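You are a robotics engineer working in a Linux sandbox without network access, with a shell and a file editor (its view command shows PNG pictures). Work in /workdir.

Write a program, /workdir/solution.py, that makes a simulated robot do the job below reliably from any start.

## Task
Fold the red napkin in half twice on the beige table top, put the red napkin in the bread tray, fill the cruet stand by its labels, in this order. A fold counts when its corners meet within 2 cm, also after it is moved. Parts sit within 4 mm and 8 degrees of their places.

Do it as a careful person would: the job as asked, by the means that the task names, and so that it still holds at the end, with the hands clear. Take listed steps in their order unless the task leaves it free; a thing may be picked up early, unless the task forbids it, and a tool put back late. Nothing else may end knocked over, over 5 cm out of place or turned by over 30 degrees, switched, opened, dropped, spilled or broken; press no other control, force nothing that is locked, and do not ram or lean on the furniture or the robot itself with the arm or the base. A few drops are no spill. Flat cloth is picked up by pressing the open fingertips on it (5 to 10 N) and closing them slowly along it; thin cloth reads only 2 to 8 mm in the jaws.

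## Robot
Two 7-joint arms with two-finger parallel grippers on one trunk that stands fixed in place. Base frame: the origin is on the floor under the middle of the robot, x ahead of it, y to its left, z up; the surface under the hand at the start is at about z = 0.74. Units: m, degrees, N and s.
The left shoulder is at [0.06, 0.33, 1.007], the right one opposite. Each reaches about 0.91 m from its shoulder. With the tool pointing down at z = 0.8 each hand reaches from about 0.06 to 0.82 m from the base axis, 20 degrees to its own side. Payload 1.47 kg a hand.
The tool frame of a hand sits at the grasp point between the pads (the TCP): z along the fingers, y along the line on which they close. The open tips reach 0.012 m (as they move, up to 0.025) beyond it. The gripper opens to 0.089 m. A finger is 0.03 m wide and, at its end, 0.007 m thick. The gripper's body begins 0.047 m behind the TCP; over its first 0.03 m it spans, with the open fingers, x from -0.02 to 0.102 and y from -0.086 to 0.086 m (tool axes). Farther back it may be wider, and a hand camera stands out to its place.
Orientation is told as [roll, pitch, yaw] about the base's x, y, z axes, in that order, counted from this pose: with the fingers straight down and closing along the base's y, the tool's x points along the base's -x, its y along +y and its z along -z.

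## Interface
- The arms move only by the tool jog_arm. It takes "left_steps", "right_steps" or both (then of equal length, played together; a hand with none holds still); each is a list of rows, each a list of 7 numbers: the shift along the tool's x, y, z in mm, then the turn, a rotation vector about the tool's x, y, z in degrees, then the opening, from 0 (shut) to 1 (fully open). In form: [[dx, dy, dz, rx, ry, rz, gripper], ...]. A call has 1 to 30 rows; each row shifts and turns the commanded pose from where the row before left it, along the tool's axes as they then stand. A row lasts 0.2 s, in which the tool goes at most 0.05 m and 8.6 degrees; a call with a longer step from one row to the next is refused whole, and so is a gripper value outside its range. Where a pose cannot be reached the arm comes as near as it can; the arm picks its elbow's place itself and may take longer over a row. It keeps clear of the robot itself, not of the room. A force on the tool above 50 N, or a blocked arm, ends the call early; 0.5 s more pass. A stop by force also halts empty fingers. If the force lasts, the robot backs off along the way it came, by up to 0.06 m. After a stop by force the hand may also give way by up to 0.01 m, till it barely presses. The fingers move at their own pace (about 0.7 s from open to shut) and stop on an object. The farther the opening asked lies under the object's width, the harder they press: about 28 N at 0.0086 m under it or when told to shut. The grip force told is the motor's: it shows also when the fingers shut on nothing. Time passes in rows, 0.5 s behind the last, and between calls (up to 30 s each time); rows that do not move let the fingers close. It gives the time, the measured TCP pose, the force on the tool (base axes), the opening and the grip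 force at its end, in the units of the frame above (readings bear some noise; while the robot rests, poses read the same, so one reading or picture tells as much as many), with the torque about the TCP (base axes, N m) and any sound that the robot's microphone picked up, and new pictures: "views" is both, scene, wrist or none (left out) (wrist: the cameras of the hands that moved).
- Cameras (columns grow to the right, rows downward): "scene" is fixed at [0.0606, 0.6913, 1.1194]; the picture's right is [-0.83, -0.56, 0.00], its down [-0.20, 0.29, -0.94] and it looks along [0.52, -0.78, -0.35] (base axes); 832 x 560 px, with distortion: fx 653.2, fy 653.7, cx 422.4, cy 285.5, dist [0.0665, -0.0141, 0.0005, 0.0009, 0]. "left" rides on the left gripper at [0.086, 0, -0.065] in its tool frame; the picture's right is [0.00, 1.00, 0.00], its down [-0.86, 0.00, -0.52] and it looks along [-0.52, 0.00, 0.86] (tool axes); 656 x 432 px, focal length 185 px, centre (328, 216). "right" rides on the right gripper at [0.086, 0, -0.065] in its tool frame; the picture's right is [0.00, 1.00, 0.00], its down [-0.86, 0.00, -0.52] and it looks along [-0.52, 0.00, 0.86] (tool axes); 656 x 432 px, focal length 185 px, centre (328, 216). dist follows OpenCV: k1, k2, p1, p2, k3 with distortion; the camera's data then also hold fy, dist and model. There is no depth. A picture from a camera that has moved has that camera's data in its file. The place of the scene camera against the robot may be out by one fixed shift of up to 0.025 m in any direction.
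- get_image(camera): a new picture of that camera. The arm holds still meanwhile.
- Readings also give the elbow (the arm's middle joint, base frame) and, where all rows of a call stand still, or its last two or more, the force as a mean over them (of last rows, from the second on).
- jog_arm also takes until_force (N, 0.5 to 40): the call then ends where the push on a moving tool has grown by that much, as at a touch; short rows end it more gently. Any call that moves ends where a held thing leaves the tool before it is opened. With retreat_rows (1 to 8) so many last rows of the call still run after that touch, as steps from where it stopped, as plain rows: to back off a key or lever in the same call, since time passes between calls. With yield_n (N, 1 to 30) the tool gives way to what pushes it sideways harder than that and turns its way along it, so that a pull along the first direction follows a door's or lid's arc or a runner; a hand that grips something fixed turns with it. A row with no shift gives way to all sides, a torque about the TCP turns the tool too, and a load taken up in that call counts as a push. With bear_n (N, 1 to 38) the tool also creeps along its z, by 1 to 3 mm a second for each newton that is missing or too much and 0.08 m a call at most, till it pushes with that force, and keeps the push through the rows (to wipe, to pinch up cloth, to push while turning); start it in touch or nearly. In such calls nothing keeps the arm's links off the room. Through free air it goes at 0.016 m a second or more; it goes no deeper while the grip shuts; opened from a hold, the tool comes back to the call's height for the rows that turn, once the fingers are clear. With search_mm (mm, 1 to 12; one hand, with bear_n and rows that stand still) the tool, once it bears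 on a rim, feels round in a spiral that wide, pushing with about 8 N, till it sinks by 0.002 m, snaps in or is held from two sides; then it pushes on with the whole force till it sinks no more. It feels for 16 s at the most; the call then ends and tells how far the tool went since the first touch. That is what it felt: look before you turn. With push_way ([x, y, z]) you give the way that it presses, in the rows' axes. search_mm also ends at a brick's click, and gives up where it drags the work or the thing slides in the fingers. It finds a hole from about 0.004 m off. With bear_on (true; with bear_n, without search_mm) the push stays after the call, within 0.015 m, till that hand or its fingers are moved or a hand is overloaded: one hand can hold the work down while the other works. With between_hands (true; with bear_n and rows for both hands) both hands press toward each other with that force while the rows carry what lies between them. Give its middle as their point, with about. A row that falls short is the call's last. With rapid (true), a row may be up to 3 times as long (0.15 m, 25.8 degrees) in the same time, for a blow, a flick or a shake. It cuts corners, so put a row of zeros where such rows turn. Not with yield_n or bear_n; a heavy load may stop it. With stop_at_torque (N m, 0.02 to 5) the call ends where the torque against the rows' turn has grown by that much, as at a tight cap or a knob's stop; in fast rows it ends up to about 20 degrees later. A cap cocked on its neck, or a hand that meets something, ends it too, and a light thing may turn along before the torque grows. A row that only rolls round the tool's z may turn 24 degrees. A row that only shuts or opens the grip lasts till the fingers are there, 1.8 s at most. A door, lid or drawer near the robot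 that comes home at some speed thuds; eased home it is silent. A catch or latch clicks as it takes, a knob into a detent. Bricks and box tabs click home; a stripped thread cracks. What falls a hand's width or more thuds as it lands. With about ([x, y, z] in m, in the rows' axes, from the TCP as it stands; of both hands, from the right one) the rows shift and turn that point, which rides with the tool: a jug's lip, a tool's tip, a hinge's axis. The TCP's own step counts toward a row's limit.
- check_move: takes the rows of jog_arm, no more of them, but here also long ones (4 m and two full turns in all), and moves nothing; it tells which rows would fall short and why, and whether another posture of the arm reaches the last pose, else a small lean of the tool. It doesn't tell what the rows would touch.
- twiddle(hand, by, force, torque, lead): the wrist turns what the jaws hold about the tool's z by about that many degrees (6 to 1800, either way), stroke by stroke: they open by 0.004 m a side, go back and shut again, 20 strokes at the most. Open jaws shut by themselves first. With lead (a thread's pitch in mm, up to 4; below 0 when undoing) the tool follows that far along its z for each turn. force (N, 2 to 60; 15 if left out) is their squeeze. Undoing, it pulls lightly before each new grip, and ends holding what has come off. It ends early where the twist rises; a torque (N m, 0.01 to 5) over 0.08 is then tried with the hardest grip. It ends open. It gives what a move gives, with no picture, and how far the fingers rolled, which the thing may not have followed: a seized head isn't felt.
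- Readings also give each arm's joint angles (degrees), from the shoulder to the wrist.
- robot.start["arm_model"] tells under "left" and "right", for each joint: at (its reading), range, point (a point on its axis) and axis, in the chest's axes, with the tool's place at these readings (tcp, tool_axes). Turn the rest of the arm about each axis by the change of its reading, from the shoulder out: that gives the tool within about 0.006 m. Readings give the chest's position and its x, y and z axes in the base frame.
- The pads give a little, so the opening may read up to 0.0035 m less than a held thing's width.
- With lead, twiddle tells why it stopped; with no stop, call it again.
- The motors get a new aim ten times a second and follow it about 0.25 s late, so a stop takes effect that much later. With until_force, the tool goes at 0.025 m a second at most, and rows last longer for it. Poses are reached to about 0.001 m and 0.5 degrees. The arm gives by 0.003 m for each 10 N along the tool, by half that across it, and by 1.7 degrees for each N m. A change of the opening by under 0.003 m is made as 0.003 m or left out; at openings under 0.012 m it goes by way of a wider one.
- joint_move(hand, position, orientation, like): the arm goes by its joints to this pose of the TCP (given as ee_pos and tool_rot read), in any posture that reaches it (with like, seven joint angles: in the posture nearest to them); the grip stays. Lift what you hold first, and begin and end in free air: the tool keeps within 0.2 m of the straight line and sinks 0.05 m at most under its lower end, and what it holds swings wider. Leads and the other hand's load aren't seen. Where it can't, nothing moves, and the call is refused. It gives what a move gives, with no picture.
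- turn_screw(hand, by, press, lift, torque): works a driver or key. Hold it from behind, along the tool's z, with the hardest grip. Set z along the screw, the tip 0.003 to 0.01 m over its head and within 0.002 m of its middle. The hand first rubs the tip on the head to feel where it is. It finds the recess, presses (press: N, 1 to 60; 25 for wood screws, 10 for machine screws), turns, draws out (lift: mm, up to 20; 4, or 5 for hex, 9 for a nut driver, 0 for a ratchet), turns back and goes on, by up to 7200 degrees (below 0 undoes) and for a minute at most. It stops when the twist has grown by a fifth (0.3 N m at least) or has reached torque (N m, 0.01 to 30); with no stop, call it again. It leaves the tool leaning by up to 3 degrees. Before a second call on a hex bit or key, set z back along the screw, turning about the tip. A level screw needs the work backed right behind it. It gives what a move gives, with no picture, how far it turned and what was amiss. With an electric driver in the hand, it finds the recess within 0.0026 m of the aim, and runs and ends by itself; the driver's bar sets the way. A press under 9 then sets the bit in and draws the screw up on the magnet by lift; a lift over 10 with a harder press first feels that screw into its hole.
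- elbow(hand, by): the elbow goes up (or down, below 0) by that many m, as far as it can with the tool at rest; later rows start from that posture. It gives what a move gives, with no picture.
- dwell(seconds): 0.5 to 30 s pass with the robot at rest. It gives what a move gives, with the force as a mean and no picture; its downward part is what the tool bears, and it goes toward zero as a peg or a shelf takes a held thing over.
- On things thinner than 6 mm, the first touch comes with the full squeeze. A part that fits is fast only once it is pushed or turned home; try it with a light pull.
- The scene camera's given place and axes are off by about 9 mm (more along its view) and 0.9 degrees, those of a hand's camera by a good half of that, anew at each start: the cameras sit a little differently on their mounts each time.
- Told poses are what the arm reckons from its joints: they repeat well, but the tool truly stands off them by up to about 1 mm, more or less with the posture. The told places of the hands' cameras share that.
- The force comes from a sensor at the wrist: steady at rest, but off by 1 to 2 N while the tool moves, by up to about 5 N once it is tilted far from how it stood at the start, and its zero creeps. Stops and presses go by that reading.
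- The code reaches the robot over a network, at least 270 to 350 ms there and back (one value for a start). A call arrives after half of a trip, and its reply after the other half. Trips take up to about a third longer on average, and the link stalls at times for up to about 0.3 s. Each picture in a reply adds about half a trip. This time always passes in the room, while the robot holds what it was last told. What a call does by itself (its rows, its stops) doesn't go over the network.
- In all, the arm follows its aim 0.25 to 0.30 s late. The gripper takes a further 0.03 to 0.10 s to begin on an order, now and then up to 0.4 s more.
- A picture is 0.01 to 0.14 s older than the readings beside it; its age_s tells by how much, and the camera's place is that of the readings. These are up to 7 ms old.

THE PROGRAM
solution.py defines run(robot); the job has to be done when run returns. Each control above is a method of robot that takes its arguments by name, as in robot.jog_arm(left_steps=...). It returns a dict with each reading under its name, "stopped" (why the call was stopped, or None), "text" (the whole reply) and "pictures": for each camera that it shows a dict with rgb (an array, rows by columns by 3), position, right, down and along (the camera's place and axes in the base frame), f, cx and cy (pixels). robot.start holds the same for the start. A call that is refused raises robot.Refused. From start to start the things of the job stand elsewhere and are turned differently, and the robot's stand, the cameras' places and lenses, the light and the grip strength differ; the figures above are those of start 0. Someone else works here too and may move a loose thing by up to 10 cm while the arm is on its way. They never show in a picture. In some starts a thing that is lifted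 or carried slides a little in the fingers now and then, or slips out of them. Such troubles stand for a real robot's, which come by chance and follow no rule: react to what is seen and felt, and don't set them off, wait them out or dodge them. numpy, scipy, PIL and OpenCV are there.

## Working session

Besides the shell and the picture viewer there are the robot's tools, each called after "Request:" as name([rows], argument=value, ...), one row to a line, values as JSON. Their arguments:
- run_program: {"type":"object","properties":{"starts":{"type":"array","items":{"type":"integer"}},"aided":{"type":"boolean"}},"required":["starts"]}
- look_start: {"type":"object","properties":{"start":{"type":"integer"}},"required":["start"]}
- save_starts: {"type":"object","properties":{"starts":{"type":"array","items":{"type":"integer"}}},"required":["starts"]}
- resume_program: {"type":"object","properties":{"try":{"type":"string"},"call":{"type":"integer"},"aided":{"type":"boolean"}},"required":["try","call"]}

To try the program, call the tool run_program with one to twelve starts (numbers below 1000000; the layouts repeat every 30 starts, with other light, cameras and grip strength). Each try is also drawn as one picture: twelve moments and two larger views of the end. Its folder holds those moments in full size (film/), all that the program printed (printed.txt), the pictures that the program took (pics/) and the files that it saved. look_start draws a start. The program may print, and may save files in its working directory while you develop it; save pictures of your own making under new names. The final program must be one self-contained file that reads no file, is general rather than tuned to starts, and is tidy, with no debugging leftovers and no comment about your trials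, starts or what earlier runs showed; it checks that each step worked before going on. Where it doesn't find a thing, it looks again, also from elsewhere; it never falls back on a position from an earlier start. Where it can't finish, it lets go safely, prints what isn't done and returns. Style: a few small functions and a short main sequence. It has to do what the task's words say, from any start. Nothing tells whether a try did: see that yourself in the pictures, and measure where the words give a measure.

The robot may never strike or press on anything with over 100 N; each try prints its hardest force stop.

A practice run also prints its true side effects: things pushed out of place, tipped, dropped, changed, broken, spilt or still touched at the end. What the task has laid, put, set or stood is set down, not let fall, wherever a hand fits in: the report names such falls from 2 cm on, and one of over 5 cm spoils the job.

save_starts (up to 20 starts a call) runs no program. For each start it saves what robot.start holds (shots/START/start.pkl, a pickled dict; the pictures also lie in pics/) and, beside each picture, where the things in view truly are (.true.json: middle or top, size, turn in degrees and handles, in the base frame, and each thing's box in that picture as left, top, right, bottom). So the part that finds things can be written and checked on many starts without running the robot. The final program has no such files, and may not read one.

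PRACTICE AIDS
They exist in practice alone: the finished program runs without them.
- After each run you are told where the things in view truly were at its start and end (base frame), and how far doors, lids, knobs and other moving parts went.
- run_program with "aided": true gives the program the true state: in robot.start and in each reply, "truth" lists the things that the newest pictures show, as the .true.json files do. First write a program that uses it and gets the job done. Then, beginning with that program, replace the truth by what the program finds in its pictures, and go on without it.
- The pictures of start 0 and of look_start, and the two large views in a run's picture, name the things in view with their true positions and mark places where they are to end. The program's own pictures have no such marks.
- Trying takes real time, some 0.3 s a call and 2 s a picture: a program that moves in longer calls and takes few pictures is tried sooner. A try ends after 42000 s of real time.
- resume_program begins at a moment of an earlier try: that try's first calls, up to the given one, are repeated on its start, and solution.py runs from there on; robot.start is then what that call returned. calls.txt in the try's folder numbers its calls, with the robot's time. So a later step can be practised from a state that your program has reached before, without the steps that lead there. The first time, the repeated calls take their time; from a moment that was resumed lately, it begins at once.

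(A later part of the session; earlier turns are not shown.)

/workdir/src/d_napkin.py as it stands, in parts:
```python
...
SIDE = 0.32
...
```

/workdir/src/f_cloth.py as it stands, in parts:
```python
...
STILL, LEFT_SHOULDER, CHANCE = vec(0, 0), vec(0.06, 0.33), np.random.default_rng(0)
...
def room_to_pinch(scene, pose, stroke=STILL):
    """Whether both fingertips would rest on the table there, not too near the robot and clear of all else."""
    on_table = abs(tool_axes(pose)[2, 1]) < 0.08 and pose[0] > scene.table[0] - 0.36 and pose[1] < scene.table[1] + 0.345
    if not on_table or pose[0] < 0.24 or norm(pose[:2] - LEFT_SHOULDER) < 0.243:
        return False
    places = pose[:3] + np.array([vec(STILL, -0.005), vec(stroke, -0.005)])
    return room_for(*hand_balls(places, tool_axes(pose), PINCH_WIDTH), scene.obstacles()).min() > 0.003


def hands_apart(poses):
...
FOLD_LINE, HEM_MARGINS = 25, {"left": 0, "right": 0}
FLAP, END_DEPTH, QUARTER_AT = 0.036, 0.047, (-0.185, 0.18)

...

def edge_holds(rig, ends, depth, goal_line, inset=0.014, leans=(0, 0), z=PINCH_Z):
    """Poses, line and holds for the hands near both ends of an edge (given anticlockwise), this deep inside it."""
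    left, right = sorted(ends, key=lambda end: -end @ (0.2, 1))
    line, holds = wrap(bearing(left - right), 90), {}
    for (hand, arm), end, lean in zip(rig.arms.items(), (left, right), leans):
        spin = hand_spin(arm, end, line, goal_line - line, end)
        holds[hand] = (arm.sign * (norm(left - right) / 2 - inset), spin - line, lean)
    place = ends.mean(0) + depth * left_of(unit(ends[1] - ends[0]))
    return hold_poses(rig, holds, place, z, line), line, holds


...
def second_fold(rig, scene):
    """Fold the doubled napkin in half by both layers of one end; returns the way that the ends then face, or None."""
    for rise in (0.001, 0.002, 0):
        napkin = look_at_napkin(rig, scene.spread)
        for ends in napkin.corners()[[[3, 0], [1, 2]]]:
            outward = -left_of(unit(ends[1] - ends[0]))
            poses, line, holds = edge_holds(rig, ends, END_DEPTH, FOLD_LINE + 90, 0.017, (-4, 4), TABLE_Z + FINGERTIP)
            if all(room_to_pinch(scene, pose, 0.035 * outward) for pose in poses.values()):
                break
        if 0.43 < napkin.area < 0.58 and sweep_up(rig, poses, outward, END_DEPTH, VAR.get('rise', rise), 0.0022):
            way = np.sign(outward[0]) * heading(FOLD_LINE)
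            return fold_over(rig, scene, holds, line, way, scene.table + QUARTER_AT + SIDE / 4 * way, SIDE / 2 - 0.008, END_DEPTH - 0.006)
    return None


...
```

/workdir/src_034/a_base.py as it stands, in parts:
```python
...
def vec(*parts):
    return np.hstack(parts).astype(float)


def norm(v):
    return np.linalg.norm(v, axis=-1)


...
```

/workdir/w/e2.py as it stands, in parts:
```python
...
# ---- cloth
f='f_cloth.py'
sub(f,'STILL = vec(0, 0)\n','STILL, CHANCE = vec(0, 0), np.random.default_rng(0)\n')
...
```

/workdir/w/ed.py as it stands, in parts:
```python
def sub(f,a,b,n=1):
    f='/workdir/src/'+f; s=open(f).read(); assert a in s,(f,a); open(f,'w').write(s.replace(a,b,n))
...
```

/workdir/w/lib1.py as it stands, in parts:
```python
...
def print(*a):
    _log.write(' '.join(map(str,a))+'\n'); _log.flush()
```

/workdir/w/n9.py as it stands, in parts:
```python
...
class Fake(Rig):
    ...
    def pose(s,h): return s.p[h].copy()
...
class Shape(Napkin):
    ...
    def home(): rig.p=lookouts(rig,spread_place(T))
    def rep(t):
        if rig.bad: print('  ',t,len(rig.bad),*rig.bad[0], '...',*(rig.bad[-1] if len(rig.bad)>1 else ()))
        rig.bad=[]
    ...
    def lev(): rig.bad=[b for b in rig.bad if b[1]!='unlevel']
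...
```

```bash
cd /workdir; cat src/c_find.py src/d_napkin.py; cat w/x9.py w/mid.py; cat w/n9.py
```

```text
# ---------------------------------------------------------------- finding rigid things

SHORT, TALL = 0.062, 0.095
CRUETS = {"salt": SHORT, "pepper": SHORT, "oil": TALL, "vinegar": TALL, "herbs": SHORT}
BODY_COLOURS = {"salt": (-0.14, -0.01, -0.03), "pepper": (-0.85, 0, -0.02), "oil": (-0.5, 0.13, 0.54),
                "vinegar": (-0.75, 0.17, 0.04), "herbs": (-0.68, -0.33, 0.24)}
LABEL_COLOURS = {"salt": (0.01, -0.05, -0.12), "pepper": (-0.4, -0.05, -0.14), "oil": (-0.38, 0.1, 0.78),
                 "vinegar": (-0.33, 0.09, -0.07), "herbs": (-0.18, -0.22, 0.02)}
RING_PITCH, RING_FLOOR, RING_TOP = 0.05, 0.005, 0.025


def edge_score(views, outline):
    """How well outlines follow edges in the views, from 0 to 1; outline(view) gives their points and tangents."""
    total, seen, most = 0, 0, 0
    for view in views:
        points, tangents = outline(view)
        u, v = np.moveaxis(unit(view.project(points + 0.002 * tangents) - view.project(points)), -1, 0)
        uu, uv, vv = np.moveaxis(view.sample(view.slopes, points), -1, 0)
        along = uu * u * u + 2 * uv * u * v + vv * v * v
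        rise = np.maximum(np.sqrt(np.abs(uu + vv - along)) - np.sqrt(np.abs(along)), 0)
        weight = view.sees(points)
        total, seen, most = total + (weight * rise / (rise + 0.08)).sum(-1), seen + weight.sum(-1), points.shape[-2]
    return total / np.maximum(seen, 0.8 * most * min(len(views), 2))


def refine(score, guess, steps):
    """Climb from a guess to the nearest top of score; returns the place and its score."""
    offsets = grid(*[(0, -1, 1, -2, 2)] * len(guess)) * steps
    for scale in (0.5, 0.25, 0.1):
        values = score(guess + scale * offsets)
        guess = guess + scale * offsets[values.argmax()]
    return guess, values.max()


def search(score, middle, reach, steps):
    """The best place within reach of middle, and its score."""
    places = middle + grid(*[np.arange(-r, r + s / 2, s) for r, s in zip(reach, steps)])
    values = np.concatenate([score(places[i:i + 3000]) for i in range(0, len(places), 3000)])
    return max((refine(score, place, steps) for place in places[np.argsort(-values)[:4]]), key=lambda hit: hit[1])


def placed(places, points, directions=False):
    """Points (or directions) of a thing's own frame, for the thing standing at each (x, y, turn)."""
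    turned_points = points @ turned(np.outer(places[:, 2], UP)).mT
    return turned_points if directions else turned_points + np.c_[places[:, :2], np.full(len(places), TABLE_Z)][:, None]


def segments(ends, count):
    """Points and tangents along straight lines."""
    ends = np.array(ends, float)
    points = np.linspace(ends[:, 0], ends[:, 1], count, axis=1)
    return points.reshape(-1, 3), unit(ends[:, 1] - ends[:, 0]).repeat(count, 0)


def circle(centre, radius, count):
    out = np.c_[heading(np.arange(count) * 360 / count), np.zeros(count)]
    return centre + radius * out, np.cross(UP, out)


def find_shape(views, parts, middle, reach, steps):
    """Where a thing with these outline parts stands, as (x, y, turn), and how well it fits there."""
    points, tangents = (np.concatenate(column) for column in zip(*parts))

    def score(places):
        outline = placed(places, points), placed(places, tangents, directions=True)
        return edge_score(views, lambda view: outline)

    return search(score, middle, reach, vec(steps))


def find_table(view):
    """The table's middle, from its near and left edges and the light top within them, and how well it fits there."""
    points, tangents = segments([[(-0.378, 0.34, 0), (-0.378, -0.03, 0)], [(0.1, 0.359, 0), (-0.37, 0.359, 0)]], 25)
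    within = np.concatenate([points + depth * np.cross(UP, tangents) for depth in (0.008, 0.02)])
    dark = np.clip(-2 * view.balance(vec(0.66, 0.05)).colours[..., 0] - 0.4, 0, 1) * view.clear

    def score(places):
        middles = at_height(places, TABLE_Z)[:, None]
        return edge_score([view], lambda _: (middles + points, tangents)) - 2 * view.sample(dark, middles + within).mean(1)

    return search(score, vec(0.63, 0.02), (0.14, 0.14), vec(0.003, 0.003))


def find_tray(views, middle, reach):
    sides = [[turned(turn * UP) @ (0.115, y, 0.035) for y in (-0.09, 0.09)] for turn in range(0, 360, 90)]
    return find_shape(views, [segments(sides, 8)], middle, reach, (0.005, 0.005, 3))


def tray_box(tray):
    return box(vec(tray[:2], TABLE_Z), (0.1, 0.1, 0.018), (0, 0, tray[2]), 0.018)


def slots(stand, x=0.0, z=RING_FLOOR):
    """The five places along the stand, from left to right."""
    return placed(stand[None], np.array([(x, RING_PITCH * (2 - i), z) for i in range(5)]))[0]


def find_stand(views, middle, reach):
    """The stand's middle ring and its turn, from the rims of the rings and the frames of the labels."""
    parts = []
    for y in RING_PITCH * np.arange(-2, 3):
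        parts.append(circle(vec(0, y, RING_TOP), 0.0185, 8))
        parts.append(segments([[(x, y - 0.014, 0.004), (x, y + 0.014, 0.004)] for x in (-0.0265, -0.0405)], 2))
        parts.append(segments([[(-0.03, y + s, 0.004), (-0.037, y + s, 0.004)] for s in (-0.022, 0.022)], 2))
    return find_shape(views, parts, middle, reach, (0.003, 0.003, 1.5))


def read_labels(views, stand):
    """Which ring belongs to each cruet, from the colours of the labels."""
    points = slots(stand, -0.0335, 0.004)[:, None] + np.outer(np.linspace(-0.017, 0.017, 9), vec(heading(stand[2] + 90), 0))
    seen = np.concatenate([view.sees(points) for view in views], 1)
    colours = np.concatenate([view.sample(view.colours, points) for view in views], 1)
    misfit = [(likeness(colours, colour) * seen).sum(1) / np.maximum(seen.sum(1), 1) for colour in LABEL_COLOURS.values()]
    return dict(zip(LABEL_COLOURS, linear_sum_assignment(misfit, maximize=True)[1]))


def likeness(colours, colour):
    return np.exp(-0.5 * norm((colours - colour) / (vec(0.33, 0.07, 0.09) + vec(0, 0.2, 0.2) * np.abs(colour))) ** 2)


def cap_outline(feet, height, wider=0.0):
    """Points and tangents round the caps of cruets that stand with their feet at these points."""
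    points, tangents = circle((height - 0.0045) * UP, (0.0135 if height == SHORT else 0.0085) + wider, 12)
    return feet[:, None] + points, tangents


def cap_contrast(view, feet, height, margin):
    """How much cooler in colour than its surroundings the place of each cap is, from -1 to 1."""
    inner, outer = (view.sample(view.warmth, cap_outline(feet, height, wider)[0]) for wider in (-margin, margin))
    return np.tanh((outer - inner) / 0.12).mean(1)


def cap_fit(view, feet, height):
    """How well a cap seen from close by fits at each place."""
    rim, beside = (edge_score([view], lambda _: cap_outline(feet, height, wider)) for wider in (0, 0.003))
    return cap_contrast(view, feet, height, 0.0015) + rim - 0.5 * beside


def cruet_signs(views, feet, name):
    """How well the cap, the sides and the colour of a cruet show at each place; near views count most."""
    values, weights, height = [], [], CRUETS[name]
    for view in views:
        towards = unit(view.position - feet - 0.04 * UP) * (1, 1, 0)
        levels, across = np.outer(vec(0.28, 0.43, 0.58) * height, UP), 0.0155 * np.cross(UP, unit(towards))
        front = (feet + 0.014 * unit(towards))[:, None] + levels
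        sides = np.concatenate([(feet + side * across)[:, None] + levels for side in (-1, 1)], 1)
        values.append([cap_contrast(view, feet, height, 0.003), edge_score([view], lambda _: (sides, UP)),
                       likeness(view.sample(view.colours, front), BODY_COLOURS[name]).mean(1)])
        slant = view.sees(front).all(1) * np.clip(4 * norm(towards) - 0.5, 0, 1)
        weights.append(np.minimum(0.33 / norm(view.position - feet), 1) ** 2
                       * [view.sees(cap_outline(feet, height, 0.003)[0]).all(1), slant, slant])
    return (np.array(values) * weights).sum(0) / np.maximum(np.sum(weights, 0), 1)


def find_cruets(views, table, stand, rings, tray):
    """The feet of the cruets that stand upright on the table or, partly hidden, in the stand."""
    feet = at_height(table + grid(np.arange(-0.37, 0.22, 0.004), np.arange(-0.35, 0.355, 0.004)), TABLE_Z)
    free = (norm(feet[:, None] - slots(stand)).min(1) > 0.032) & (distance_to(feet + 0.018 * UP, [tray_box(tray)]) > 0.004)
    feet = np.concatenate([feet[free], slots(stand)])
    scores, found = {}, {}
    for name in CRUETS:
        cap, sides, colour = cruet_signs(views, feet, name)
        scores[name] = (1.3 * cap + 0.55 * sides + 0.4 * colour) * np.minimum(colour + 0.6, 1)
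        scores[name][rings[name] - 5] += 0.21
    while scores:
        name = max(scores, key=lambda name: scores[name].max())
        score = scores.pop(name)
        log('  cruet', name, feet[score.argmax()], round(score.max(), 2))
        if score.max() > 0.75:
            found[name] = feet[score.argmax()]
            scores = {other: score * (norm(feet - found[name]) > 0.028) for other, score in scores.items()}
    return found


# ---------------------------------------------------------------- seeing the napkin

SIDE = 0.32


def spread_place(table):
    """Where the napkin is spread: on the table's near left quarter, and nearer its edge if the table is far off."""
    return table + (np.interp(table[0], (0.66, 0.71), (-0.175, -0.198)), 0.17)


def redness(view):
    return view.tones @ np.float32([1, -2, 1])


def cloth_box(views, table):
    """A list with the box round the napkin, if it is in sight."""
    try:
        centre, size, turn = cv2.minAreaRect(np.float32(Napkin(views, table + (-0.15, 0.05)).outline))
    except Failed:
        return []
    return [box(vec(centre, TABLE_Z), vec(size, 0.12) / 2, turn * UP)]


class Napkin:
    """The napkin's outline where all views agree on it, anticlockwise with a point every 2 mm."""

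    def __init__(self, views, middle, z=TABLE_Z + 0.002):
        cells = grid(*[np.arange(-0.3, 0.3, 0.001)] * 2) + middle
        points = np.c_[cells, np.full(len(cells), z)]
        seen = np.array([view.sees(points) for view in views])
        red = np.array([view.sample(redness(view), points) for view in views]) > 0.25
        mask = ((red | ~seen).all(0) & seen.any(0)).reshape(600, 600).astype(np.uint8)
        mask = cv2.morphologyEx(mask, cv2.MORPH_OPEN, np.ones((3, 3)))
        contours = cv2.findContours(mask, cv2.RETR_EXTERNAL, cv2.CHAIN_APPROX_NONE)[0]
        contour = max(contours, key=cv2.contourArea, default=np.zeros((1, 1, 2), np.int32))
        self.area = cv2.contourArea(contour) * 1e-6 / SIDE ** 2
        if self.area < 0.08:
            raise Failed("the napkin is not in sight")
        line = gaussian_filter1d(cells[0] + 0.001 * contour[:, 0, ::-1], 1.5, axis=0, mode="wrap")
        run = np.r_[0, np.cumsum(norm(np.diff(line, axis=0)))]
        self.outline = np.stack([np.interp(np.arange(0, run[-1], 0.002), run, part) for part in line.T], 1)

    def at(self, index):
        return self.outline[index % len(self.outline)]

    def angles(self, span):
        """The inner angle at every point of the outline, measured over span points each way."""
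        ahead, back = (np.roll(self.outline, shift, 0) - self.outline for shift in (-span, span))
        return (bearing(back) - bearing(ahead)) % 360

    def tips(self):
        angles = self.angles(12)
        return np.flatnonzero((angles == minimum_filter1d(angles, 31, mode="wrap")) & (angles < 135))

    def straight_run(self, tip, way):
        """For how many points the outline runs nearly straight on from a tip."""
        points = self.at(tip + way * np.arange(166)) - self.at(tip)
        bulge = np.tril(np.abs(left_of(unit(points)) @ points.T)).max(1)
        return int(np.argmax(np.r_[bulge > 0.004 + 0.03 * norm(points), True])) - 1

    def corner(self, way, among=True):
        """The outermost corner in a direction, where the two edges that lead to it cross."""
        index = np.where(among, self.outline @ way, -np.inf).argmax()
        lines = [(self.at(index + side * np.arange(4, 11)).mean(0), self.at(index + side * np.arange(11, 18)).mean(0))
                 for side in (-1, 1)]
        normals = np.array([left_of(unit(b - a)) for a, b in lines])
        crossing = np.linalg.lstsq(normals, [n @ a for n, (a, b) in zip(normals, lines)])[0]
        return crossing if norm(crossing - self.at(index)) < 0.008 else self.at(index)

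    def corners(self):
        """The four outermost corners, anticlockwise from the near right one."""
        turn = wrap(cv2.minAreaRect(np.float32(1000 * self.outline))[2], 0, 90)
        return np.array([self.corner(way) for way in heading(turn + vec(-135, -45, 45, 135))])

    def crossings(self, point, way):
        """Where a line through the napkin crosses its outline."""
        off, along = np.abs((self.outline - point) @ left_of(way)), (self.outline - self.outline.mean(0)) @ way
        ends = self.outline[[np.where(side * along > 0, off, 1).argmin() for side in (-1, 1)]]
        return point + np.outer((ends - point) @ way, way)

    def square(self):
        """Where the four corners belong, going by the middles of the edges."""
        corners, normals, levels = self.corners(), [], []
        for a, b in zip(corners, np.roll(corners, -1, 0)):
            ends = self.outline[norm(self.outline - (a + np.outer([0.25, 0.75], b - a))[:, None]).argmin(1)]
            normals.append(left_of(unit(ends[1] - ends[0])))
            levels.append(normals[-1] @ ends[0])
        return np.array([np.linalg.lstsq([normals[i - 1], normals[i]], [levels[i - 1], levels[i]])[0] for i in range(4)])

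    def missing(self):
        """How much of each corner is crumpled or tucked away."""
        return norm(self.square()[:, None] - self.outline).min(1)

    def flaws(self):
        """How much the right, far, left and near edges lack, in length and at their corners."""
        missing = self.missing()
        return np.maximum(missing, np.roll(missing, -1)) + np.maximum(0.312 - side_lengths(self.corners()), 0)

    def is_flat(self):
        return self.area > 0.9 and self.flaws().max() < 0.0125


def side_lengths(corners):
    return norm(np.roll(corners, -1, 0) - corners)


def overhang(view, point, way):
    """By how much the cloth on the table reaches beyond a point in this direction, within 2 cm."""
    offsets = grid(np.linspace(-0.015, 0.015, 7), np.linspace(-0.02, 0.02, 81))
    red = view.sample(redness(view), at_height(point + offsets @ [left_of(way), way], TABLE_Z + 0.002)) > 0.25
    return np.median(np.where(red, offsets[:, 1], -0.02).reshape(7, -1).max(1))


def top_edge(view, corner, along, inward, z=TABLE_Z + 0.003):
    """How far inside a corner the top layer's edge runs, going by the innermost sharp line in the cloth."""
    insets, run = np.arange(-0.006, 0.058, 0.0004), np.arange(0, 0.03, 0.0006)
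    offsets = insets[:, None] + np.linspace(-0.2, 0.2, 11)[:, None, None] * run
    points = corner + (0.016 + run[:, None]) * along + offsets[..., None] * inward
    shade = view.sample(np.log(view.rgb[..., 0] + 20), at_height(points, z)).mean(-1)
    sharp = np.abs(gaussian_filter1d(shade, 1.6) - gaussian_filter1d(shade, 3.2)).max(0)
    return max(insets[(sharp == maximum_filter1d(sharp, 11)) & (sharp > 0.01) & (insets < 0.053)], default=0)


def open_corner(view, napkin, ways, z):
    """The corners that show where the folded napkin's open sides, facing these ways, meet; the top layer's comes last."""
    tips = napkin.outline[(napkin.outline @ (ways + 0.35 * ways[::-1]).T).argmax(0)]
    outer = (tips @ ways.T).max(0) @ ways
    top = outer - sum(top_edge(view, outer, -along, -out, z) * out for out, along in (ways, ways[::-1]))
    return np.vstack([tips, top])


def lookouts(rig, middle):
    return {hand: arm.in_reach(vec(middle + (0, 0.1 * arm.sign), 1.03, 90 * arm.sign, 0, 0)) for hand, arm in rig.arms.items()}


def gather(rig, middle):
    """Bring both hands, from wherever they are, over the napkin's place."""
    rig.travel_both(lookouts(rig, middle))


def look_at_napkin(rig, middle):
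    """See the napkin from above with both hands; an elbow that has wandered is set square again."""
    poses = lookouts(rig, middle)
    rig.move({hand: dict(to=pose, opening=OPEN) for hand, pose in poses.items()})
    for hand in HANDS:
        if abs(rig.joints(hand)[2]) > 35:
            log('  ELBOW', hand, rig.joints(hand).round())
            rig.travel(hand, poses[hand])
    return Napkin([rig.look(hand) for hand in HANDS], middle)
CAP=6600; KIND='mid' if START%100%4==3 else 'drape'
def spread_mm(): c=np.array(TRUTH['red napkin']['own_corners']); return 1000*norm(c[:,None]-c).max()
def f1_mm(): c=np.array(TRUTH['red napkin']['own_corners'])[LAB]; return 1000*max(norm(c[0]-c[1]),norm(c[2]-c[3]))
def timecap(extra=0):
    if time.time()-_t0>CAP+extra: raise Failed('wall cap')
def cycle(rig,sc,facing):
    CNT['c']=CNT.get('c',0)+1; napkin=spread(rig,sc,facing); timecap(-400)
    HEM_MARGINS.update(dict(left=.006,right=.011) if KIND=='mid' else dict(left=0,right=0)); VAR['shift']=.004*(KIND=='mid'); VAR['fold']=1
    hem=first_fold(rig,sc,napkin)
    if hem is None: return None
    gap=hem_gap(rig,hem); log('F1',KIND,round(1000*gap),round(f1_mm()))
    if f1_mm()>26: return hem
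    VAR['shift']=0; VAR['fold']=2; VAR['rise']=(.001,.002,.0003)[(START+CNT['c'])%3]; log('F2 start',VAR)
    if KIND=='mid':
        held=pinch_middle(rig,sc,hem,1.1)
        if not held: return hem
        fold,op=second_mid(rig,sc,*held); middle=fold+.08*op
    else:
        op=second_fold(rig,sc); middle=sc.table+QUARTER_AT
        if op is None: return hem
    ways=np.array([op,left_of(op)*np.sign(left_of(op)@hem)])
    rig.move({h:dict(z=.92) for h in HANDS}); rig.rest('right')
    napkin,gap=even_out(rig,sc,middle,ways,TABLE_Z,.016); log('F2',KIND,round(1000*gap),round(spread_mm())); timecap()
    if spread_mm()>60: gather(rig,sc.spread); return op
    WAYS[0]=ways=ways@turned((sc.tray[2]+90-bearing(ways[0]))*UP)[:2,:2].T
    if not put_in_tray(rig,sc,napkin,op): gather(rig,sc.spread); return ways[0]
    napkin,gap=even_out(rig,sc,sc.tray[:2],ways,TABLE_Z+.004,.016); log('TRAY',KIND,round(1000*gap),round(spread_mm()),'t',rig.reading['time']); timecap(-1500)
    take_out(rig,sc,ways)
def run(robot):
    global WALL
    rig=devrig(robot); spy=rig.robot; WALL=CAP-700
    try:
        spy.tag='cal'; find_bearings(rig)
        sc=make_room(rig,survey(rig)); log('ROOM t',rig.reading['time']); gather(rig,sc.spread); facing=None
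        for j in range(9): facing=cycle(rig,sc,facing)
    except Exception: log(traceback.format_exc())
LANDING = [(0.19, 0.14, 2), (0.14, 0.125, 2), (0.085, 0.085, 3), (0.015, 0.02, 5), (0, 0.006, 2)]; SECOND_FOLD_AT = (-0.245, 0.155)
def hem_gaps(view, middle, hem_way):
    """By how much the upper hem of the doubled napkin falls short of the lower one, at its near and its far end."""
    napkin, along = Napkin([view], middle), heading(wrap(bearing(hem_way) + 90, 0, 180))
    return vec([top_edge(view, napkin.corner(hem_way + 0.5 * end), -end, -hem_way) for end in (-along, along)])


def lopsided(view, middle, along, hem_way):
    """By how much the near half of a napkin held at its middle outreaches the far half, along the hem and across it."""
    offsets = grid(np.arange(-0.18, 0.18, 0.001), np.arange(0, 0.13, 0.001))
    points = at_height(middle + offsets @ [along, hem_way], TABLE_Z + 0.003)
    red = view.sample(cv2.erode(redness(view), np.ones((2, 2))), points) > 0.25
    near, far = offsets[np.where(red[:, None], offsets @ [[-0.5, 0.5], [1, 1]], -1).argmax(0)]
    return vec(-near[0] - far[0], near[1] - far[1])


def middle_line(napkin, hem_way):
    """Both ends of the line that halves the doubled napkin, square to its hem; the end at the hem comes last."""
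    along, middle = heading(wrap(bearing(hem_way) + 90, 0, 180)), napkin.outline.mean(0)
    near, far = (napkin.crossings(middle + end * along, hem_way)[1] for end in (-0.11, 0.11))
    along = unit(far - near)
    hem_way = left_of(along) * np.sign(left_of(along) @ hem_way)
    hem = (napkin.outline - near)[(napkin.outline - near) @ hem_way > -0.04] @ along
    return napkin.crossings(near + ((hem.min() + hem.max()) / 2 + 0.001) * along, hem_way)


def lay_back(rig, poses, along):
    """Set down a napkin that was pinched up along its middle, and stroke it flat both ways."""
    rig.move({hand: dict(z=pose[2] + 0.004) for hand, pose in poses.items()})
    let_go(rig, poses, along, 0.075)
    if touch_down(rig, poses, 0.004):
        let_go(rig, poses, -along, 0.075)


def pinch_middle(rig, scene, hem_way, slack):
    """Pinch up both layers of the doubled napkin along their middle; returns the holds and their line.

    Returns None if the corners of the first fold do not meet, or if no pinch halves both layers evenly.
    """
    hem_hand = HANDS[int(hem_way[1] < 0)]
    leans, aim = ((-13, 8), vec(-0.002, 0.002)) if hem_hand == "left" else ((-3, 13), vec(0.0025, -0.0025))
    for _ in range(3):
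        napkin = look_at_napkin(rig, scene.spread)
        if not 0.43 < napkin.area < 0.58:
            return None
        ends = middle_line(napkin, hem_way)
        hem_way = unit(ends[1] - ends[0])
        poses, line, holds = edge_holds(rig, ends, 0, bearing(hem_way) % 180, 0.019, leans)
        rig.move({hand: [dict(to=pose, by=(0, 0, 0.08)), dict(by=(0, 0, -0.04))] for hand, pose in poses.items()})
        rig.robot.tag = 'hover'
        view, along = rig.look(hem_hand), heading(line - 90)
        log('HEMGAPS', hem_gaps(view, ends.mean(0), hem_way)); nap('hover')
        if hem_gaps(view, ends.mean(0), hem_way).max() > 0.018 * slack:
            return None
        ends[1] += np.clip(overhang(view, ends[1], hem_way), -0.008, 0.008) * hem_way
        poses, line, holds = edge_holds(rig, ends + np.outer(aim, along), 0, line, 0.019, leans)
        log('MID', hem_hand, ends.round(4).tolist(), {h: p.round(4).tolist() for h, p in poses.items()})
        if pinch(rig, poses, STILL, 10, (hem_hand, 0.0021 / slack, 0.005)):
            rig.move({hand: dict(by=(0, 0, 0.025)) for hand in holds})
            middle = np.mean([pose[:2] for pose in poses.values()], 0)
            rig.robot.tag = 'mid'
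            longer, wider = lopsided(rig.look(hem_hand), middle, along, hem_way) - (0.004, 0.002)
            log('LOPSIDED', round(1000 * longer), round(1000 * wider)); peek(rig, 'mid'); nap('mid')
            if np.hypot(longer, wider) < 0.017 * slack:
                return holds, line
            lay_back(rig, poses, along)
            aim -= 0.175 * vec(longer + wider, longer)
    return None


def second_mid(rig, scene, holds, line):
    """Lift the doubled napkin, held along its middle, so that its halves hang together, and lay them down.

    Returns the place of the fold and the way that the open end faces.
    """
    along, end = heading(line - 90), scene.table + SECOND_FOLD_AT
    hoist(rig, holds, (line, line), end + 0.21 * along, PINCH_Z + 0.17)
    carry(rig, holds, [(end + ahead * along, PINCH_Z + height, line, rows) for ahead, height, rows in LANDING])
    peek(rig, 'layA', 'left')
    let_go(rig, holds, opening=0.03)
    return end, along


# dry run of the cloth steps with a kinematic stand-in
__name__='x'; exec(open('w/n6.py').read())
def log(*a): pass
peek=nap=say=log; START=0; TRUTH={}; _t0=time.time(); ROUNDS=1
class Fake(Rig):
    calls=0
    def __init__(s,st):
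        s.arms={h:Arm(st,h) for h in HANDS}; s.opening=dict.fromkeys(HANDS,OPEN); s.p={}; s.scene=None; s.bad=[]; s.robot=s; s.w=.05; s.reading=__import__('collections').defaultdict(int)
    def pose(s,h): return s.p[h].copy()
    def rest(s,h): s.p[h]=vec(.141,-.283,1.3,-60,0,0)
    def width(s,h): return s.w
    def travel(s,h,p): s.p[h]=p
    def joints(s,h): return np.zeros(7)
    def look(s,h): return None
    picture=look
    def move(s,ways,step=.04,**o):
        ways={h:w if isinstance(w,list) else [w] for h,w in ways.items()}
        for pts in itertools.zip_longest(*ways.values(),fillvalue={}):
            a=dict(s.p)
            if 'opening' in pts[0]: s.w=max(pts[0]['opening'],.004)
            for h,p in zip(ways,pts): s.p[h]=waypoint(vec(s.p[h],0),p)[:6]
            for f in (.5,1):
                P={h:a[h]+f*(s.p[h]-a[h]) for h in HANDS}
                for h in ways:
                    arm=s.arms[h]; q,ok=arm.inverse(P[h][None],0); c=arm.clearance(q,.04,furniture(s.scene.table))[0]
                    e=norm(arm.forward(q)[0][0]-P[h][:3]); c2=room_for(*hand_balls(P[h][:3],tool_axes(P[h]),min(s.w,.088)),s.scene.obstacles())
                    if (not ok[0] and (e>.004 or q[0,3]<22)) or c<0 or c2<0: s.bad.append((h[0],(P[h]-vec(s.scene.table,0,0,0,0)).round(2).tolist(),'q',q[0,[3,5,6]].round().tolist(),'e%.0f c%.0f %.0f'%(1e3*e,1e3*c,1e3*c2)))
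                    if P[h][2]<.772 and f==1 and o.get('bear_n') and abs(tool_axes(P[h])[2,1])>.08: s.bad.append((h[0],'unlevel',P[h].round(2).tolist()))
                (l,r),(rr,_)=(hand_balls(P[h][:3],tool_axes(P[h]),.04) for h in HANDS); g=(norm(l[:,None]-rr)-r[:,None]-r).min()
                if g<.02: s.bad.append(('gap',round(float(g),3),P['left'].round(2).tolist(),P['right'].round(2).tolist()))
Real=Napkin
class Shape(Napkin):
    def __init__(s,c,a,b,turn):
        k=c+np.array([(-a,-b),(a,-b),(a,b),(-a,b),(-a,-b)])/2@np.array([heading(turn),heading(turn+90)])
        s.outline=np.concatenate([np.linspace(p,q,int(norm(p-q)/.002),endpoint=False) for p,q in zip(k,k[1:])]); s.area=a*b/SIDE**2
if len(sys.argv)>2: pass
exec(open('w/mid.py').read())
def state(*a): pass
def Napkin(*a): return AFTER
def free_corners(rig,place,way):
    u=rig.p['left'][:2]-rig.p['right'][:2]; h=.161 if norm(u)>.2 else .08; u=unit(u)
    return np.array([place+.14*way+h*u,place+.14*way-h*u])
def overhang(*a): return 0
def lopsided(*a): return vec(.004,.002)
def open_corner(v,n,ways,z): return n.outline.mean(0)+.078*ways.sum(0)-np.array([(0,0),(0,0),SHORT_BY.pop() if SHORT_BY else (0,0)])@ways
VAR={}
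def find_tray(v,m,r): return m,1
seen=set()
for s in eval(sys.argv[1]):
    th=L[s]; st=load(f'shots/{s}/start.pkl'); rig=Fake(st); rig.sc=sc=rig.scene=mk(th); rig.out=[]; T=sc.table; sc.spread=spread_place(T); SHORT_BY=[]
    make_room(rig,sc)
    def home(): rig.p=lookouts(rig,spread_place(T))
    def rep(t):
        if rig.bad: print('  ',t,len(rig.bad),*rig.bad[0], '...',*(rig.bad[-1] if len(rig.bad)>1 else ()))
        rig.bad=[]
    def trim(): rig.bad=[b for b in rig.bad if b[1]!='unlevel' and (b[0]=='gap' or int(b[-1].split()[1][1:])<0 or int(b[-1].split()[0][1:])>4)]
    def lev(): rig.bad=[b for b in rig.bad if b[1]!='unlevel']
    AFTER=sq=Shape(spread_place(T),.322,.322,0)
    home(); hem=first_fold(rig,sc,sq); hem_gap(rig,hem); print(s,T,(sc.tray[:2]-T).round(2),'LR'[int(hem[1]<0)]); rep('F1')
    half=Shape(hem_place(T,hem)-.08*hem,.325,.16,FOLD_LINE); look_at_napkin=lambda *a: half
    home(); op=second_fold(rig,sc); rep('F2')
    AFTER=Shape(T+QUARTER_AT,.15,.155,FOLD_LINE); ways=np.array([op,left_of(op)*np.sign(left_of(op)@hem)]); rig.move({h:dict(z=.92) for h in HANDS}); rig.rest('right')
    SHORT_BY=[(.03,0),(0,.03)]; n,g=even_out(rig,sc,T+QUARTER_AT,ways,TABLE_Z,.016); lev(); rep('nudge'); g>.01 and print('   no room to nudge')
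    way=heading(sc.tray[2]-90); ways=ways@turned((sc.tray[2]+90-bearing(ways[0]))*UP)[:2,:2].T
    AFTER=Shape(sc.tray[:2]-.25*way,.155,.15,sc.tray[2]); _w=Fake.width; Fake.width=lambda s,h:.008; put_in_tray(rig,sc,n,op); Fake.width=_w; trim(); rep('in')
    AFTER=Shape(sc.tray[:2],.155,.15,sc.tray[2]); SHORT_BY=[(.03,0),(0,.03)]; n,g=even_out(rig,sc,sc.tray[:2],ways,TABLE_Z+.004,.016); trim(); rep('nudgeT'); g>.01 and print('   no room to nudge in tray')
```

```bash
cd /workdir; cat src/e_cruets.py; cat mk.sh w/ed.py; ls runs | tail -20
```

```text
# ---------------------------------------------------------------- the scene

class Scene:
    """Where things were last seen: the stand and the tray as (x, y, turn), the cruets by their feet."""

    def __init__(self, views, table):
        self.table, self.spread = table, spread_place(table)
        for reach in (0.03, 0.12):
            self.stand, stand_fit = find_stand(views, vec(table + (0.05, 0.03), 0), (reach, reach, 8))
            if stand_fit > 0.42:
                break
        self.tray, tray_fit = find_tray(views, vec(table + (-0.19, -0.15), 0), (0.1, 0.12, 45))
        self.tray[2] = wrap(self.tray[2], 0, 90)
        self.rings = read_labels(views, self.stand)
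        self.cruets = find_cruets(views, table, self.stand, self.rings, self.tray)
        self.cloth = cloth_box(views, table)
        self.sure = stand_fit > 0.35 and tray_fit > 0.4
        log('SCENE', self.stand, round(stand_fit, 2), self.tray, round(tray_fit, 2), list(map(int, self.rings.values()))); compare(self)

    def slot(self, name):
        return slots(self.stand)[self.rings[name]]

    def waiting(self):
        """The cruets that are not in their rings."""
        return [name for name in CRUETS if name not in self.cruets or norm(self.cruets[name] - self.slot(name)) > 0.02]

    def obstacles(self, *but):
        things = {name: box(foot, (0.004, 0.004, CRUETS[name] - 0.01), rounding=0.013) for name, foot in self.cruets.items()}
        things["rings"] = box(vec(self.stand[:2], TABLE_Z), (0.022, 0.122, RING_TOP), (0, 0, self.stand[2]))
        things["plate"] = box(slots(self.stand, -0.009, 0)[2], (0.034, 0.128, 0.004), (0, 0, self.stand[2]))
        things["tray"] = tray_box(self.tray)
        return furniture(self.table) + [thing for name, thing in things.items() if name not in but]


def find_bearings(rig):
    """Calibrate both hands' cameras and find the table."""
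    first = {hand: rig.robot.start["pictures"][hand] for hand in HANDS}
    for y in (0.22, 0.3, 0.14):
        rig.travel("left", vec(0.4, y, 1.1, 90, 0, 0))
        rig.mounts["left"] = calibrate([first["left"], rig.picture("left")], rig.pose("left")[:3], rig.tool("left"))
        table, fit = find_table(rig.look("left"))
        log('TABLE', table, round(fit, 2), TRUTH.get('beige table top', {}).get('top'))
        if fit > 0.45:
            break
    else:
        raise Failed("the table is not in sight")
    rig.table = table
    rig.travel("right", vec(rig.table + (-0.07, 0), 1.0, -90, 0, 0))
    rig.mounts["right"] = calibrate([first["right"], rig.picture("right")], rig.pose("right")[:3], rig.tool("right"))


def survey(rig):
    """Look the table over with both hands, and again from elsewhere if something is not found."""
    views = []
    rig.robot.tag = f'survey{rig.robot.calls}'
    for x, stations in ((-0.07, [(0.25, 0), (0.12, -0.1), (0, -0.19)]), (-0.17, [(0.05, -0.15), (0.25, 0.03)])):
        for station in stations:
            poses = {hand: arm.in_reach(vec(rig.table + (x, y), 1.0, 90 * arm.sign, 0, 0))
                     for (hand, arm), y in zip(rig.arms.items(), station)}
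            if not views:
                rig.travel_both(poses)
            rig.move({hand: dict(to=poses[hand], opening=OPEN) for hand in HANDS})
            views += [rig.look(hand).balance(rig.table) for hand in HANDS]
        scene = Scene(views, rig.table)
        if scene.sure and len(scene.cruets) == len(CRUETS):
            break
    if not scene.sure:
        raise Failed("the cruet stand or the bread tray is not in sight")
    return scene


# ---------------------------------------------------------------- moving cruets

GRIP_HEIGHT, LOOK_Z, TRAVEL_Z, WIDE, LOOSE = 0.047, 0.87, 0.93, 0.046, 0.040
Carry = namedtuple("Carry", "merit name hand tilt posture pick_spin place_spin")


def hold_pose(foot, spin, tilt):
    """Hand poses that hold an upright cruet with its foot at this point."""
    spin = np.asarray(spin)[..., None]
    pose = np.concatenate([foot + 0 * spin, spin, tilt * heading(spin[..., 0])], -1)
    pose[..., :3] += GRIP_HEIGHT * UP - 0.008 * tool_axes(pose)[..., 2]
    return pose


def holds_at(arm, foot, tilt, opening, boxes):
    """Spins for holding a cruet there, and by spin and elbow swing their merits and the postures above."""
    offsets, swings = np.arange(-135, 136, 15), [0] if arm.sign > 0 else [0, -20, -40]
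    spins, (offset, swing) = bearing(foot[:2] - arm.shoulder[:2]) + offsets, grid(offsets, swings).T
    poses = hold_pose(foot, spins.repeat(len(swings)), tilt)
    (low, low_ok), (high, high_ok) = (arm.inverse(poses + rise * np.eye(6)[2], swing) for rise in (0, TRAVEL_Z - poses[0, 2]))
    room = arm.clearance(np.linspace(low, high, 4).reshape(-1, 7), opening, boxes).reshape(4, -1).min(0)
    merit = np.minimum(room, 0.015) - 1e-4 * abs(tilt) - 1e-5 * np.abs(offset) - 3e-5 * np.abs(swing)
    return spins, np.where(low_ok & high_ok, merit, -1).reshape(len(spins), -1), high.reshape(len(spins), -1, 7)


def plan_carry(rig, scene, name, source, target):
    """The roomiest way for one hand to take a cruet from source to target."""
    plans, boxes = [Carry(-1, name, *[None] * 5)], scene.obstacles(name, "rings", "plate")
    for (hand, arm), tilt in itertools.product(rig.arms.items(), (0, 15, 28, 40)):
        if norm(np.array([source, target])[:, :2] - arm.shoulder[:2]).max() < 0.73 + 0.004 * tilt and max(plan.merit for plan in plans) < 0.014 - 1e-4 * tilt:
            pick_spins, pick, postures = holds_at(arm, source, tilt, WIDE, boxes)
            place_spins, place, _ = holds_at(arm, target, tilt, LOOSE, boxes)
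            turn = np.abs(pick_spins[:, None] - place_spins)[..., None]
            merits = (0.9 * np.minimum(pick[:, None], place) + 0.1 * np.maximum(pick[:, None], place)
                      - 1e-5 * turn - 5e-4 * np.maximum(turn * tilt / 40 - 70, 0))
            i, j, swing = np.unravel_index(merits.argmax(), merits.shape)
            plans.append(Carry(merits.max(), name, hand, tilt, postures[i, swing], pick_spins[i], place_spins[j]))
    return max(plans, key=lambda plan: plan.merit)


def plan_parking(rig, scene, name, near, suits):
    """A plan and a target for moving a cruet to a free place that suits, as near to a point as may be."""
    spots = at_height(scene.table + grid(np.arange(-0.335, 0.09, 0.02), np.arange(-0.32, 0.33, 0.02)), TABLE_Z)
    spots = spots[suits(spots)]
    liking = np.minimum(distance_to(spots + 0.015 * UP, scene.obstacles(name) + scene.cloth), 0.055) - 0.04 * norm(spots - near)
    options = []
    while len(options) < 6 and not any(plan.merit > 0.005 for plan, _ in options):
        spot = spots[liking.argmax()]
        options.append((plan_carry(rig, scene, name, scene.cruets[name], spot), spot))
        liking[norm(spots - spot) < 0.05] = -1
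    return max(options, key=lambda option: option[0].merit)


def low_way(arm, scene, plan, source, target, spins):
    """Hand poses that carry a cruet from source to target, round or just over what stands between."""
    share, lifts = np.linspace(0, 1, 14)[:, None], vec(0.016, 0.042, 0.055, 0.085, 0.115)
    bends = at_height(grid(*[np.arange(-0.6, 0.61, 0.15)] * 2), 0)[:, None]
    tracks = source + share * (target - source) + share * (1 - share) * bends
    feet = tracks + lifts[:, None, None, None] * UP
    poses = hold_pose(feet, np.linspace(*spins, 14) + 0 * feet[..., 0], plan.tilt)
    boxes = scene.obstacles(plan.name) + scene.cloth
    room = np.minimum(room_for(*hand_balls(poses[..., :3], tool_axes(poses), 0.032), boxes),
                      room_for(feet[..., None, :] + np.outer((0.01, 0.04), UP), 0.019, boxes))
    level = maximum_filter1d(np.argmax((room > 0.006) | (lifts == lifts[-1])[:, None, None], 0), 3)
    off_table = (np.abs(tracks - vec(scene.table, TABLE_Z)) > (0.35, 0.34, 1)).any((1, 2))
    cost = (norm(np.diff(tracks, axis=1)) * (0.02 + lifts[level[:, 1:]])).sum(1) + off_table
    ways = [poses[level[k], k, range(14)] for k in np.argsort(cost)[:20]] + [poses[-1, len(bends) // 2]]
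    for way in ways:
        joints, reached = arm.inverse(way, plan.posture[2])
        if reached.all() and arm.clearance(joints, 0.032, furniture(scene.table)).min() > 0:
            break
    log('  way', (way[:, 2] - TABLE_Z - GRIP_HEIGHT).round(2))
    return way


def holding(rig, hand):
    return 0.026 < rig.width(hand) < 0.036


def pick_up(rig, scene, plan):
    """Take a close look at a cruet and grip it; returns its foot, or None if it is not there."""
    hand, foot = plan.hand, scene.cruets[plan.name]
    rig.go_to(hand, plan.posture)
    rig.move({hand: dict(to=hold_pose(foot, plan.pick_spin, plan.tilt), z=LOOK_Z, opening=OPEN)})
    rig.robot.tag = plan.name + '-low'
    view = rig.look(hand)
    place, fit = search(lambda places: cap_fit(view, at_height(places, foot[2]), CRUETS[plan.name]),
                        foot[:2], (0.01, 0.01), vec(0.002, 0.002))
    log('  low', round(fit, 2), err(plan.name, place))
    if fit < 0.7:
        return None
    foot = at_height(place, foot[2])
    pose = hold_pose(foot, plan.pick_spin, plan.tilt)
    if (rig.move({hand: [dict(to=pose[:2], opening=WIDE, rows=2), dict(z=foot[2] + CRUETS[plan.name] + 0.02, rows=2)]})
            or rig.move({hand: dict(to=pose)}, until_force=4)):
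        return None
    rig.move({hand: dict(opening=0)})
    return foot if holding(rig, hand) else None


def set_down(rig, hand, pose, in_ring):
    """Lower the held cruet until it stands; where it lands on the ring's rim, lift it and try again close by."""
    if rig.pose(hand)[2] > pose[2] + 0.055:
        rig.move({hand: dict(to=pose, by=(0, 0, 0.05))}, step=0.02)
    for shift in [vec(0, 0), *0.0025 * heading(np.arange(0, 360, 60)), *0.0045 * heading(np.arange(0, 360, 45))]:
        rig.move({hand: [dict(to=pose[:2] + shift), dict(z=pose[2] - 0.008)]}, until_force=3, step=0.004)
        gap = rig.pose(hand)[2] - pose[2]
        log('  down dz', shift, round(gap, 4), rig.width(hand))
        if not (in_ring and holding(rig, hand) and 0.0145 < gap < 0.0215):
            break
        rig.move({hand: dict(by=(0, 0, 0.006))})
    return holding(rig, hand) and gap < (0.0145 if in_ring else 0.04)


def look_at_stand(rig, scene, hand):
    """Find the stand anew from close by, with the hand that is to fill it."""
    rig.travel(hand, vec(scene.stand[:2] + (-0.1, 0.04 * rig.arms[hand].sign), 0.9, 0, 12, 0))
    rig.robot.tag = 'stand'
    stand, fit = find_stand([rig.look(hand)], scene.stand, (0.015, 0.015, 6))
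    log('  stand', stand, round(fit, 2), err('stand', stand[:2] - 0.009 * heading(stand[2])))
    seated = [name for name in CRUETS if name not in scene.waiting()]
    scene.stand = stand
    scene.cruets.update({name: scene.slot(name) for name in seated})
    return fit > 0.3


def move_cruet(rig, scene, plan, spot=None):
    """Carry a cruet to a spot on the table, or else into its ring; tells whether it stands there now."""
    log('MOVE', plan.name, plan.hand, plan.tilt, round(plan.merit, 3), 'spins', round(plan.pick_spin), round(plan.place_spin), spot, 't', rig.reading['time'])
    hand, done = plan.hand, False
    rig.rest(other_hand(hand))
    if spot is None and not look_at_stand(rig, scene, hand):
        return False
    target = scene.slot(plan.name) if spot is None else spot
    if (source := pick_up(rig, scene, plan)) is not None:
        way = low_way(rig.arms[hand], scene, plan, source, target, (plan.pick_spin, plan.place_spin))
        if not rig.move({hand: [dict(to=pose) for pose in way]}, step=0.03):
            done = set_down(rig, hand, hold_pose(target, plan.place_spin, plan.tilt), spot is None)
        if not done and holding(rig, hand):
            put_back(rig, scene, plan, source)
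    rig.move({hand: dict(opening=max(LOOSE, rig.width(hand)))})
    rig.move({hand: [dict(z=LOOK_Z + 0.01, rows=4), dict(z=TRAVEL_Z, opening=OPEN)]})
    scene.cruets[plan.name] = target
    peek(rig, plan.name + '-done', hand); log('  END', done, err(plan.name, target))
    return done


def put_back(rig, scene, plan, source):
    """Return the held cruet to where it came from."""
    pose = hold_pose(source, plan.pick_spin, plan.tilt)
    log('  PUT BACK')
    here = rig.pose(plan.hand)
    way = hold_pose(np.linspace(at_height(here, TABLE_Z), source, 8) + 0.12 * UP, np.linspace(here[3], pose[3], 8), plan.tilt)
    rig.move({plan.hand: [dict(to=stop) for stop in way]}, step=0.03)
    set_down(rig, plan.hand, pose, source[2] > TABLE_Z + 0.002)


def out_of_the_way(scene, name, feet):
    """Whether a cruet there leaves room for working the napkin."""
    zone = box(vec(scene.table + (-0.17, 0.16), TABLE_Z), (0.2, 0.2, 1))
    return distance_to(feet, [zone]) > (0.03 if CRUETS[name] == SHORT else 0.08)


def make_room(rig, scene):
    """Set aside the cruets that stand where the napkin is to be folded."""
    for _ in range(8):
        options = [plan_parking(rig, scene, name, foot, lambda spots: out_of_the_way(scene, name, spots + (-0.003, 0.025, 0)))
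                   for name, foot in scene.cruets.items() if not out_of_the_way(scene, name, foot)]
        plan, spot = max(options, key=lambda option: option[0].merit, default=(None, None))
        if plan is None or plan.merit < -0.004:
            break
        if not move_cruet(rig, scene, plan, spot):
            scene = survey(rig)
    return scene


def next_carry(rig, scene, relayed):
    """The next cruet to move, the short ones first; one that no hand can bring to its ring goes to a spot in front."""
    options, front = [], vec(scene.stand[:2] - (0.15, 0), TABLE_Z)
    for name in sorted((name for name in scene.waiting() if name in scene.cruets), key=CRUETS.get):
        options.append((plan_carry(rig, scene, name, scene.cruets[name], scene.slot(name)), None))
        if options[-1][0].merit < 0 and name not in relayed:
            options.append(plan_parking(rig, scene, name, front, lambda spots: spots[:, 0] < scene.stand[0] - 0.08))
        if options[-1][0].merit > 0:
            break
    plan, spot = max(options, key=lambda option: option[0].merit, default=(None, None))
    if plan is None or plan.merit < -0.025:
        raise Failed("out of sight or reach: " + ", ".join(scene.waiting()))
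    return plan, spot


def fill_stand(rig):
    """Put each cruet in the ring with its label, and check the stand with a last survey."""
    scene, relayed, setbacks = survey(rig), [], 0
    while scene.waiting():
        if setbacks > 6:
            raise Failed("not in the stand: " + ", ".join(scene.waiting()))
        plan, spot = next_carry(rig, scene, relayed)
        done = move_cruet(rig, scene, plan, spot)
        if done and spot is not None:
            relayed.append(plan.name)
        if not done or not scene.waiting():
            scene, setbacks = survey(rig), setbacks + 1
#!/bin/sh
cd /workdir; cat src/[a-h]_*.py src/dev.py $(for x in "$@"; do echo w/$x.py; done) > solution.py; python3 -c "import solution" && wc -l solution.py
def sub(f,a,b,n=1):
    f='/workdir/src/'+f; s=open(f).read(); assert a in s,(f,a); open(f,'w').write(s.replace(a,b,n))
def cut(f,a,b,new=''):
    f='/workdir/src/'+f; s=open(f).read(); i=s.index(a); j=s.index(b,i) if b else len(s); open(f,'w').write(s[:i]+new+s[j:])
032_start698
032_start701
032_start703
032_start705
032_start706
032_start712
032_start713
033_start722
033_start723
033_start725
033_start727
033_start728
033_start729
033_start731
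033_start733
033_start735
033_start739
033_start743
033_start747
034_start723
```

```bash
cd /workdir; python3 - <<'E'
s=open('w/n9.py').read()
s=s.replace("home(); op=second_fold(rig,sc); rep('F2')","home(); op=second_fold(rig,sc); lev(); print('    op',op.round(1)); rep('F2')")
s=s.replace("T+QUARTER_AT","quarter_place(T)")
open('w/n9.py','w').write(s)
s=open('w/x9.py').read()
s=s.replace("sc.table+QUARTER_AT","quarter_place(sc.table)")
open('w/x9.py','w').write(s)
exec(open('w/ed.py').read())
sub('f_cloth.py',"FLAP, END_DEPTH, QUARTER_AT = 0.036, 0.047, (-0.185, 0.18)","FLAP, END_DEPTH = 0.036, 0.047")
sub('f_cloth.py',"def edge_holds(",'''def quarter_place(table):
    """Where the napkin is to lie after the second fold: on the table, and not too near the left shoulder."""
    return table + (max(-0.185, 0.41 - table[0]), min(0.18, 0.8 * table[0] - 0.305 - table[1]))


def edge_holds(''')
sub('f_cloth.py',"scene.table + QUARTER_AT + SIDE / 4 * way","quarter_place(scene.table) + SIDE / 4 * way")
E
./mk.sh mid x9; time python3 w/n9.py '[2,13,11,23,15,22]'
```

```text
1786 solution.py
2 [0.61 0.05] [-0.21 -0.14] R
    op [-0.9 -0.4]
   F2 24 l [-0.33, 0.17, 0.81, 115.0, 2.57, -3.21] q [175.0, 30.0, 138.0] e5 c174 164 ... l [-0.31, 0.18, 0.77, 115.0, 9.11, -0.17] q [175.0, 11.0, 153.0] e21 c172 166
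13 [0.56 0.  ] [-0.14 -0.21] R
    op [0.9 0.4]
   no room to nudge in tray
11 [ 0.61 -0.05] [-0.17 -0.2 ] L
    op [-0.9 -0.4]
   in 3 l [-0.18, -0.25, 0.77, -10.0, 0.0, 0.0] q [31.0, 74.0, 50.0] e9 c84 -26 ... l [-0.18, -0.25, 0.84, -10.0, 0.0, 0.0] q [35.0, 79.0, 50.0] e16 c90 44
   nudgeT 8 l [-0.09, -0.15, 0.77, 80.0, -8.96, 1.58] q [19.0, 87.0, 127.0] e5 c174 -29 ... l [-0.08, -0.17, 0.84, 80.0, -2.81, -2.12] q [28.0, 82.0, 128.0] e6 c166 24
   no room to nudge in tray
23 [0.61 0.  ] [-0.22 -0.18] R
    op [-0.9 -0.4]
15 [0.66 0.05] [-0.23 -0.2 ] L
    op [-0.9 -0.4]
22 [0.71 0.1 ] [-0.24 -0.13] L
    op [-0.9 -0.4]
real	0m27.446s
user	0m27.165s
sys	0m0.168s
```

```bash
cd /workdir; python3 - <<'E'
exec(open('w/ed.py').read())
sub('f_cloth.py','''    if not on_table or pose[0] < 0.24 or norm(pose[:2] - LEFT_SHOULDER) < 0.243:
        return False
    places = pose[:3] + np.array([vec(STILL, -0.005), vec(stroke, -0.005)])
''','''    places = pose[:3] + np.array([vec(STILL, -0.005), vec(stroke, -0.005)])
    if not on_table or pose[0] < 0.24 or norm(places[:, :2] - LEFT_SHOULDER).min() < 0.243:
        return False
''')
E
./mk.sh mid x9; time python3 w/n9.py '[2,13,11,23,0,1,5,17]' | cut -c1-220
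```

```text
1786 solution.py
2 [0.61 0.05] [-0.21 -0.14] R
    op [-0.9 -0.4]
   F2 24 l [-0.33, 0.17, 0.81, 115.0, 2.57, -3.21] q [175.0, 30.0, 138.0] e5 c174 164 ... l [-0.31, 0.18, 0.77, 115.0, 9.11, -0.17] q [175.0, 11.0, 153.0] e21 c172 166
13 [0.56 0.  ] [-0.14 -0.21] R
    op [0.9 0.4]
   no room to nudge in tray
11 [ 0.61 -0.05] [-0.17 -0.2 ] L
    op [-0.9 -0.4]
   in 3 l [-0.18, -0.25, 0.77, -10.0, 0.0, 0.0] q [31.0, 74.0, 50.0] e9 c84 -26 ... l [-0.18, -0.25, 0.84, -10.0, 0.0, 0.0] q [35.0, 79.0, 50.0] e16 c90 44
   nudgeT 8 l [-0.09, -0.15, 0.77, 80.0, -8.96, 1.58] q [19.0, 87.0, 127.0] e5 c174 -29 ... l [-0.08, -0.17, 0.84, 80.0, -2.81, -2.12] q [28.0, 82.0, 128.0] e6 c166 24
   no room to nudge in tray
23 [0.61 0.  ] [-0.22 -0.18] R
    op [-0.9 -0.4]
0 [ 0.66 -0.05] [-0.23 -0.2 ] L
    op [-0.9 -0.4]
1 [0.66 0.  ] [-0.22 -0.19] L
    op [-0.9 -0.4]
5 [ 0.71 -0.05] [-0.19 -0.15] L
    op [-0.9 -0.4]
   nudgeT 8 l [-0.12, -0.09, 0.77, 93.0, -9.99, -0.52] q [30.0, 83.0, 131.0] e9 c205 -28 ... l [-0.09, -0.13, 0.9, 93.0, 5.92, -5.38] q [26.0, 78.0, 135.0] e5 c221 61
17 [0.71 0.05] [-0.22 -0.18] L
    op [-0.9 -0.4]
real	0m35.838s
user	0m35.486s
sys	0m0.265s
```

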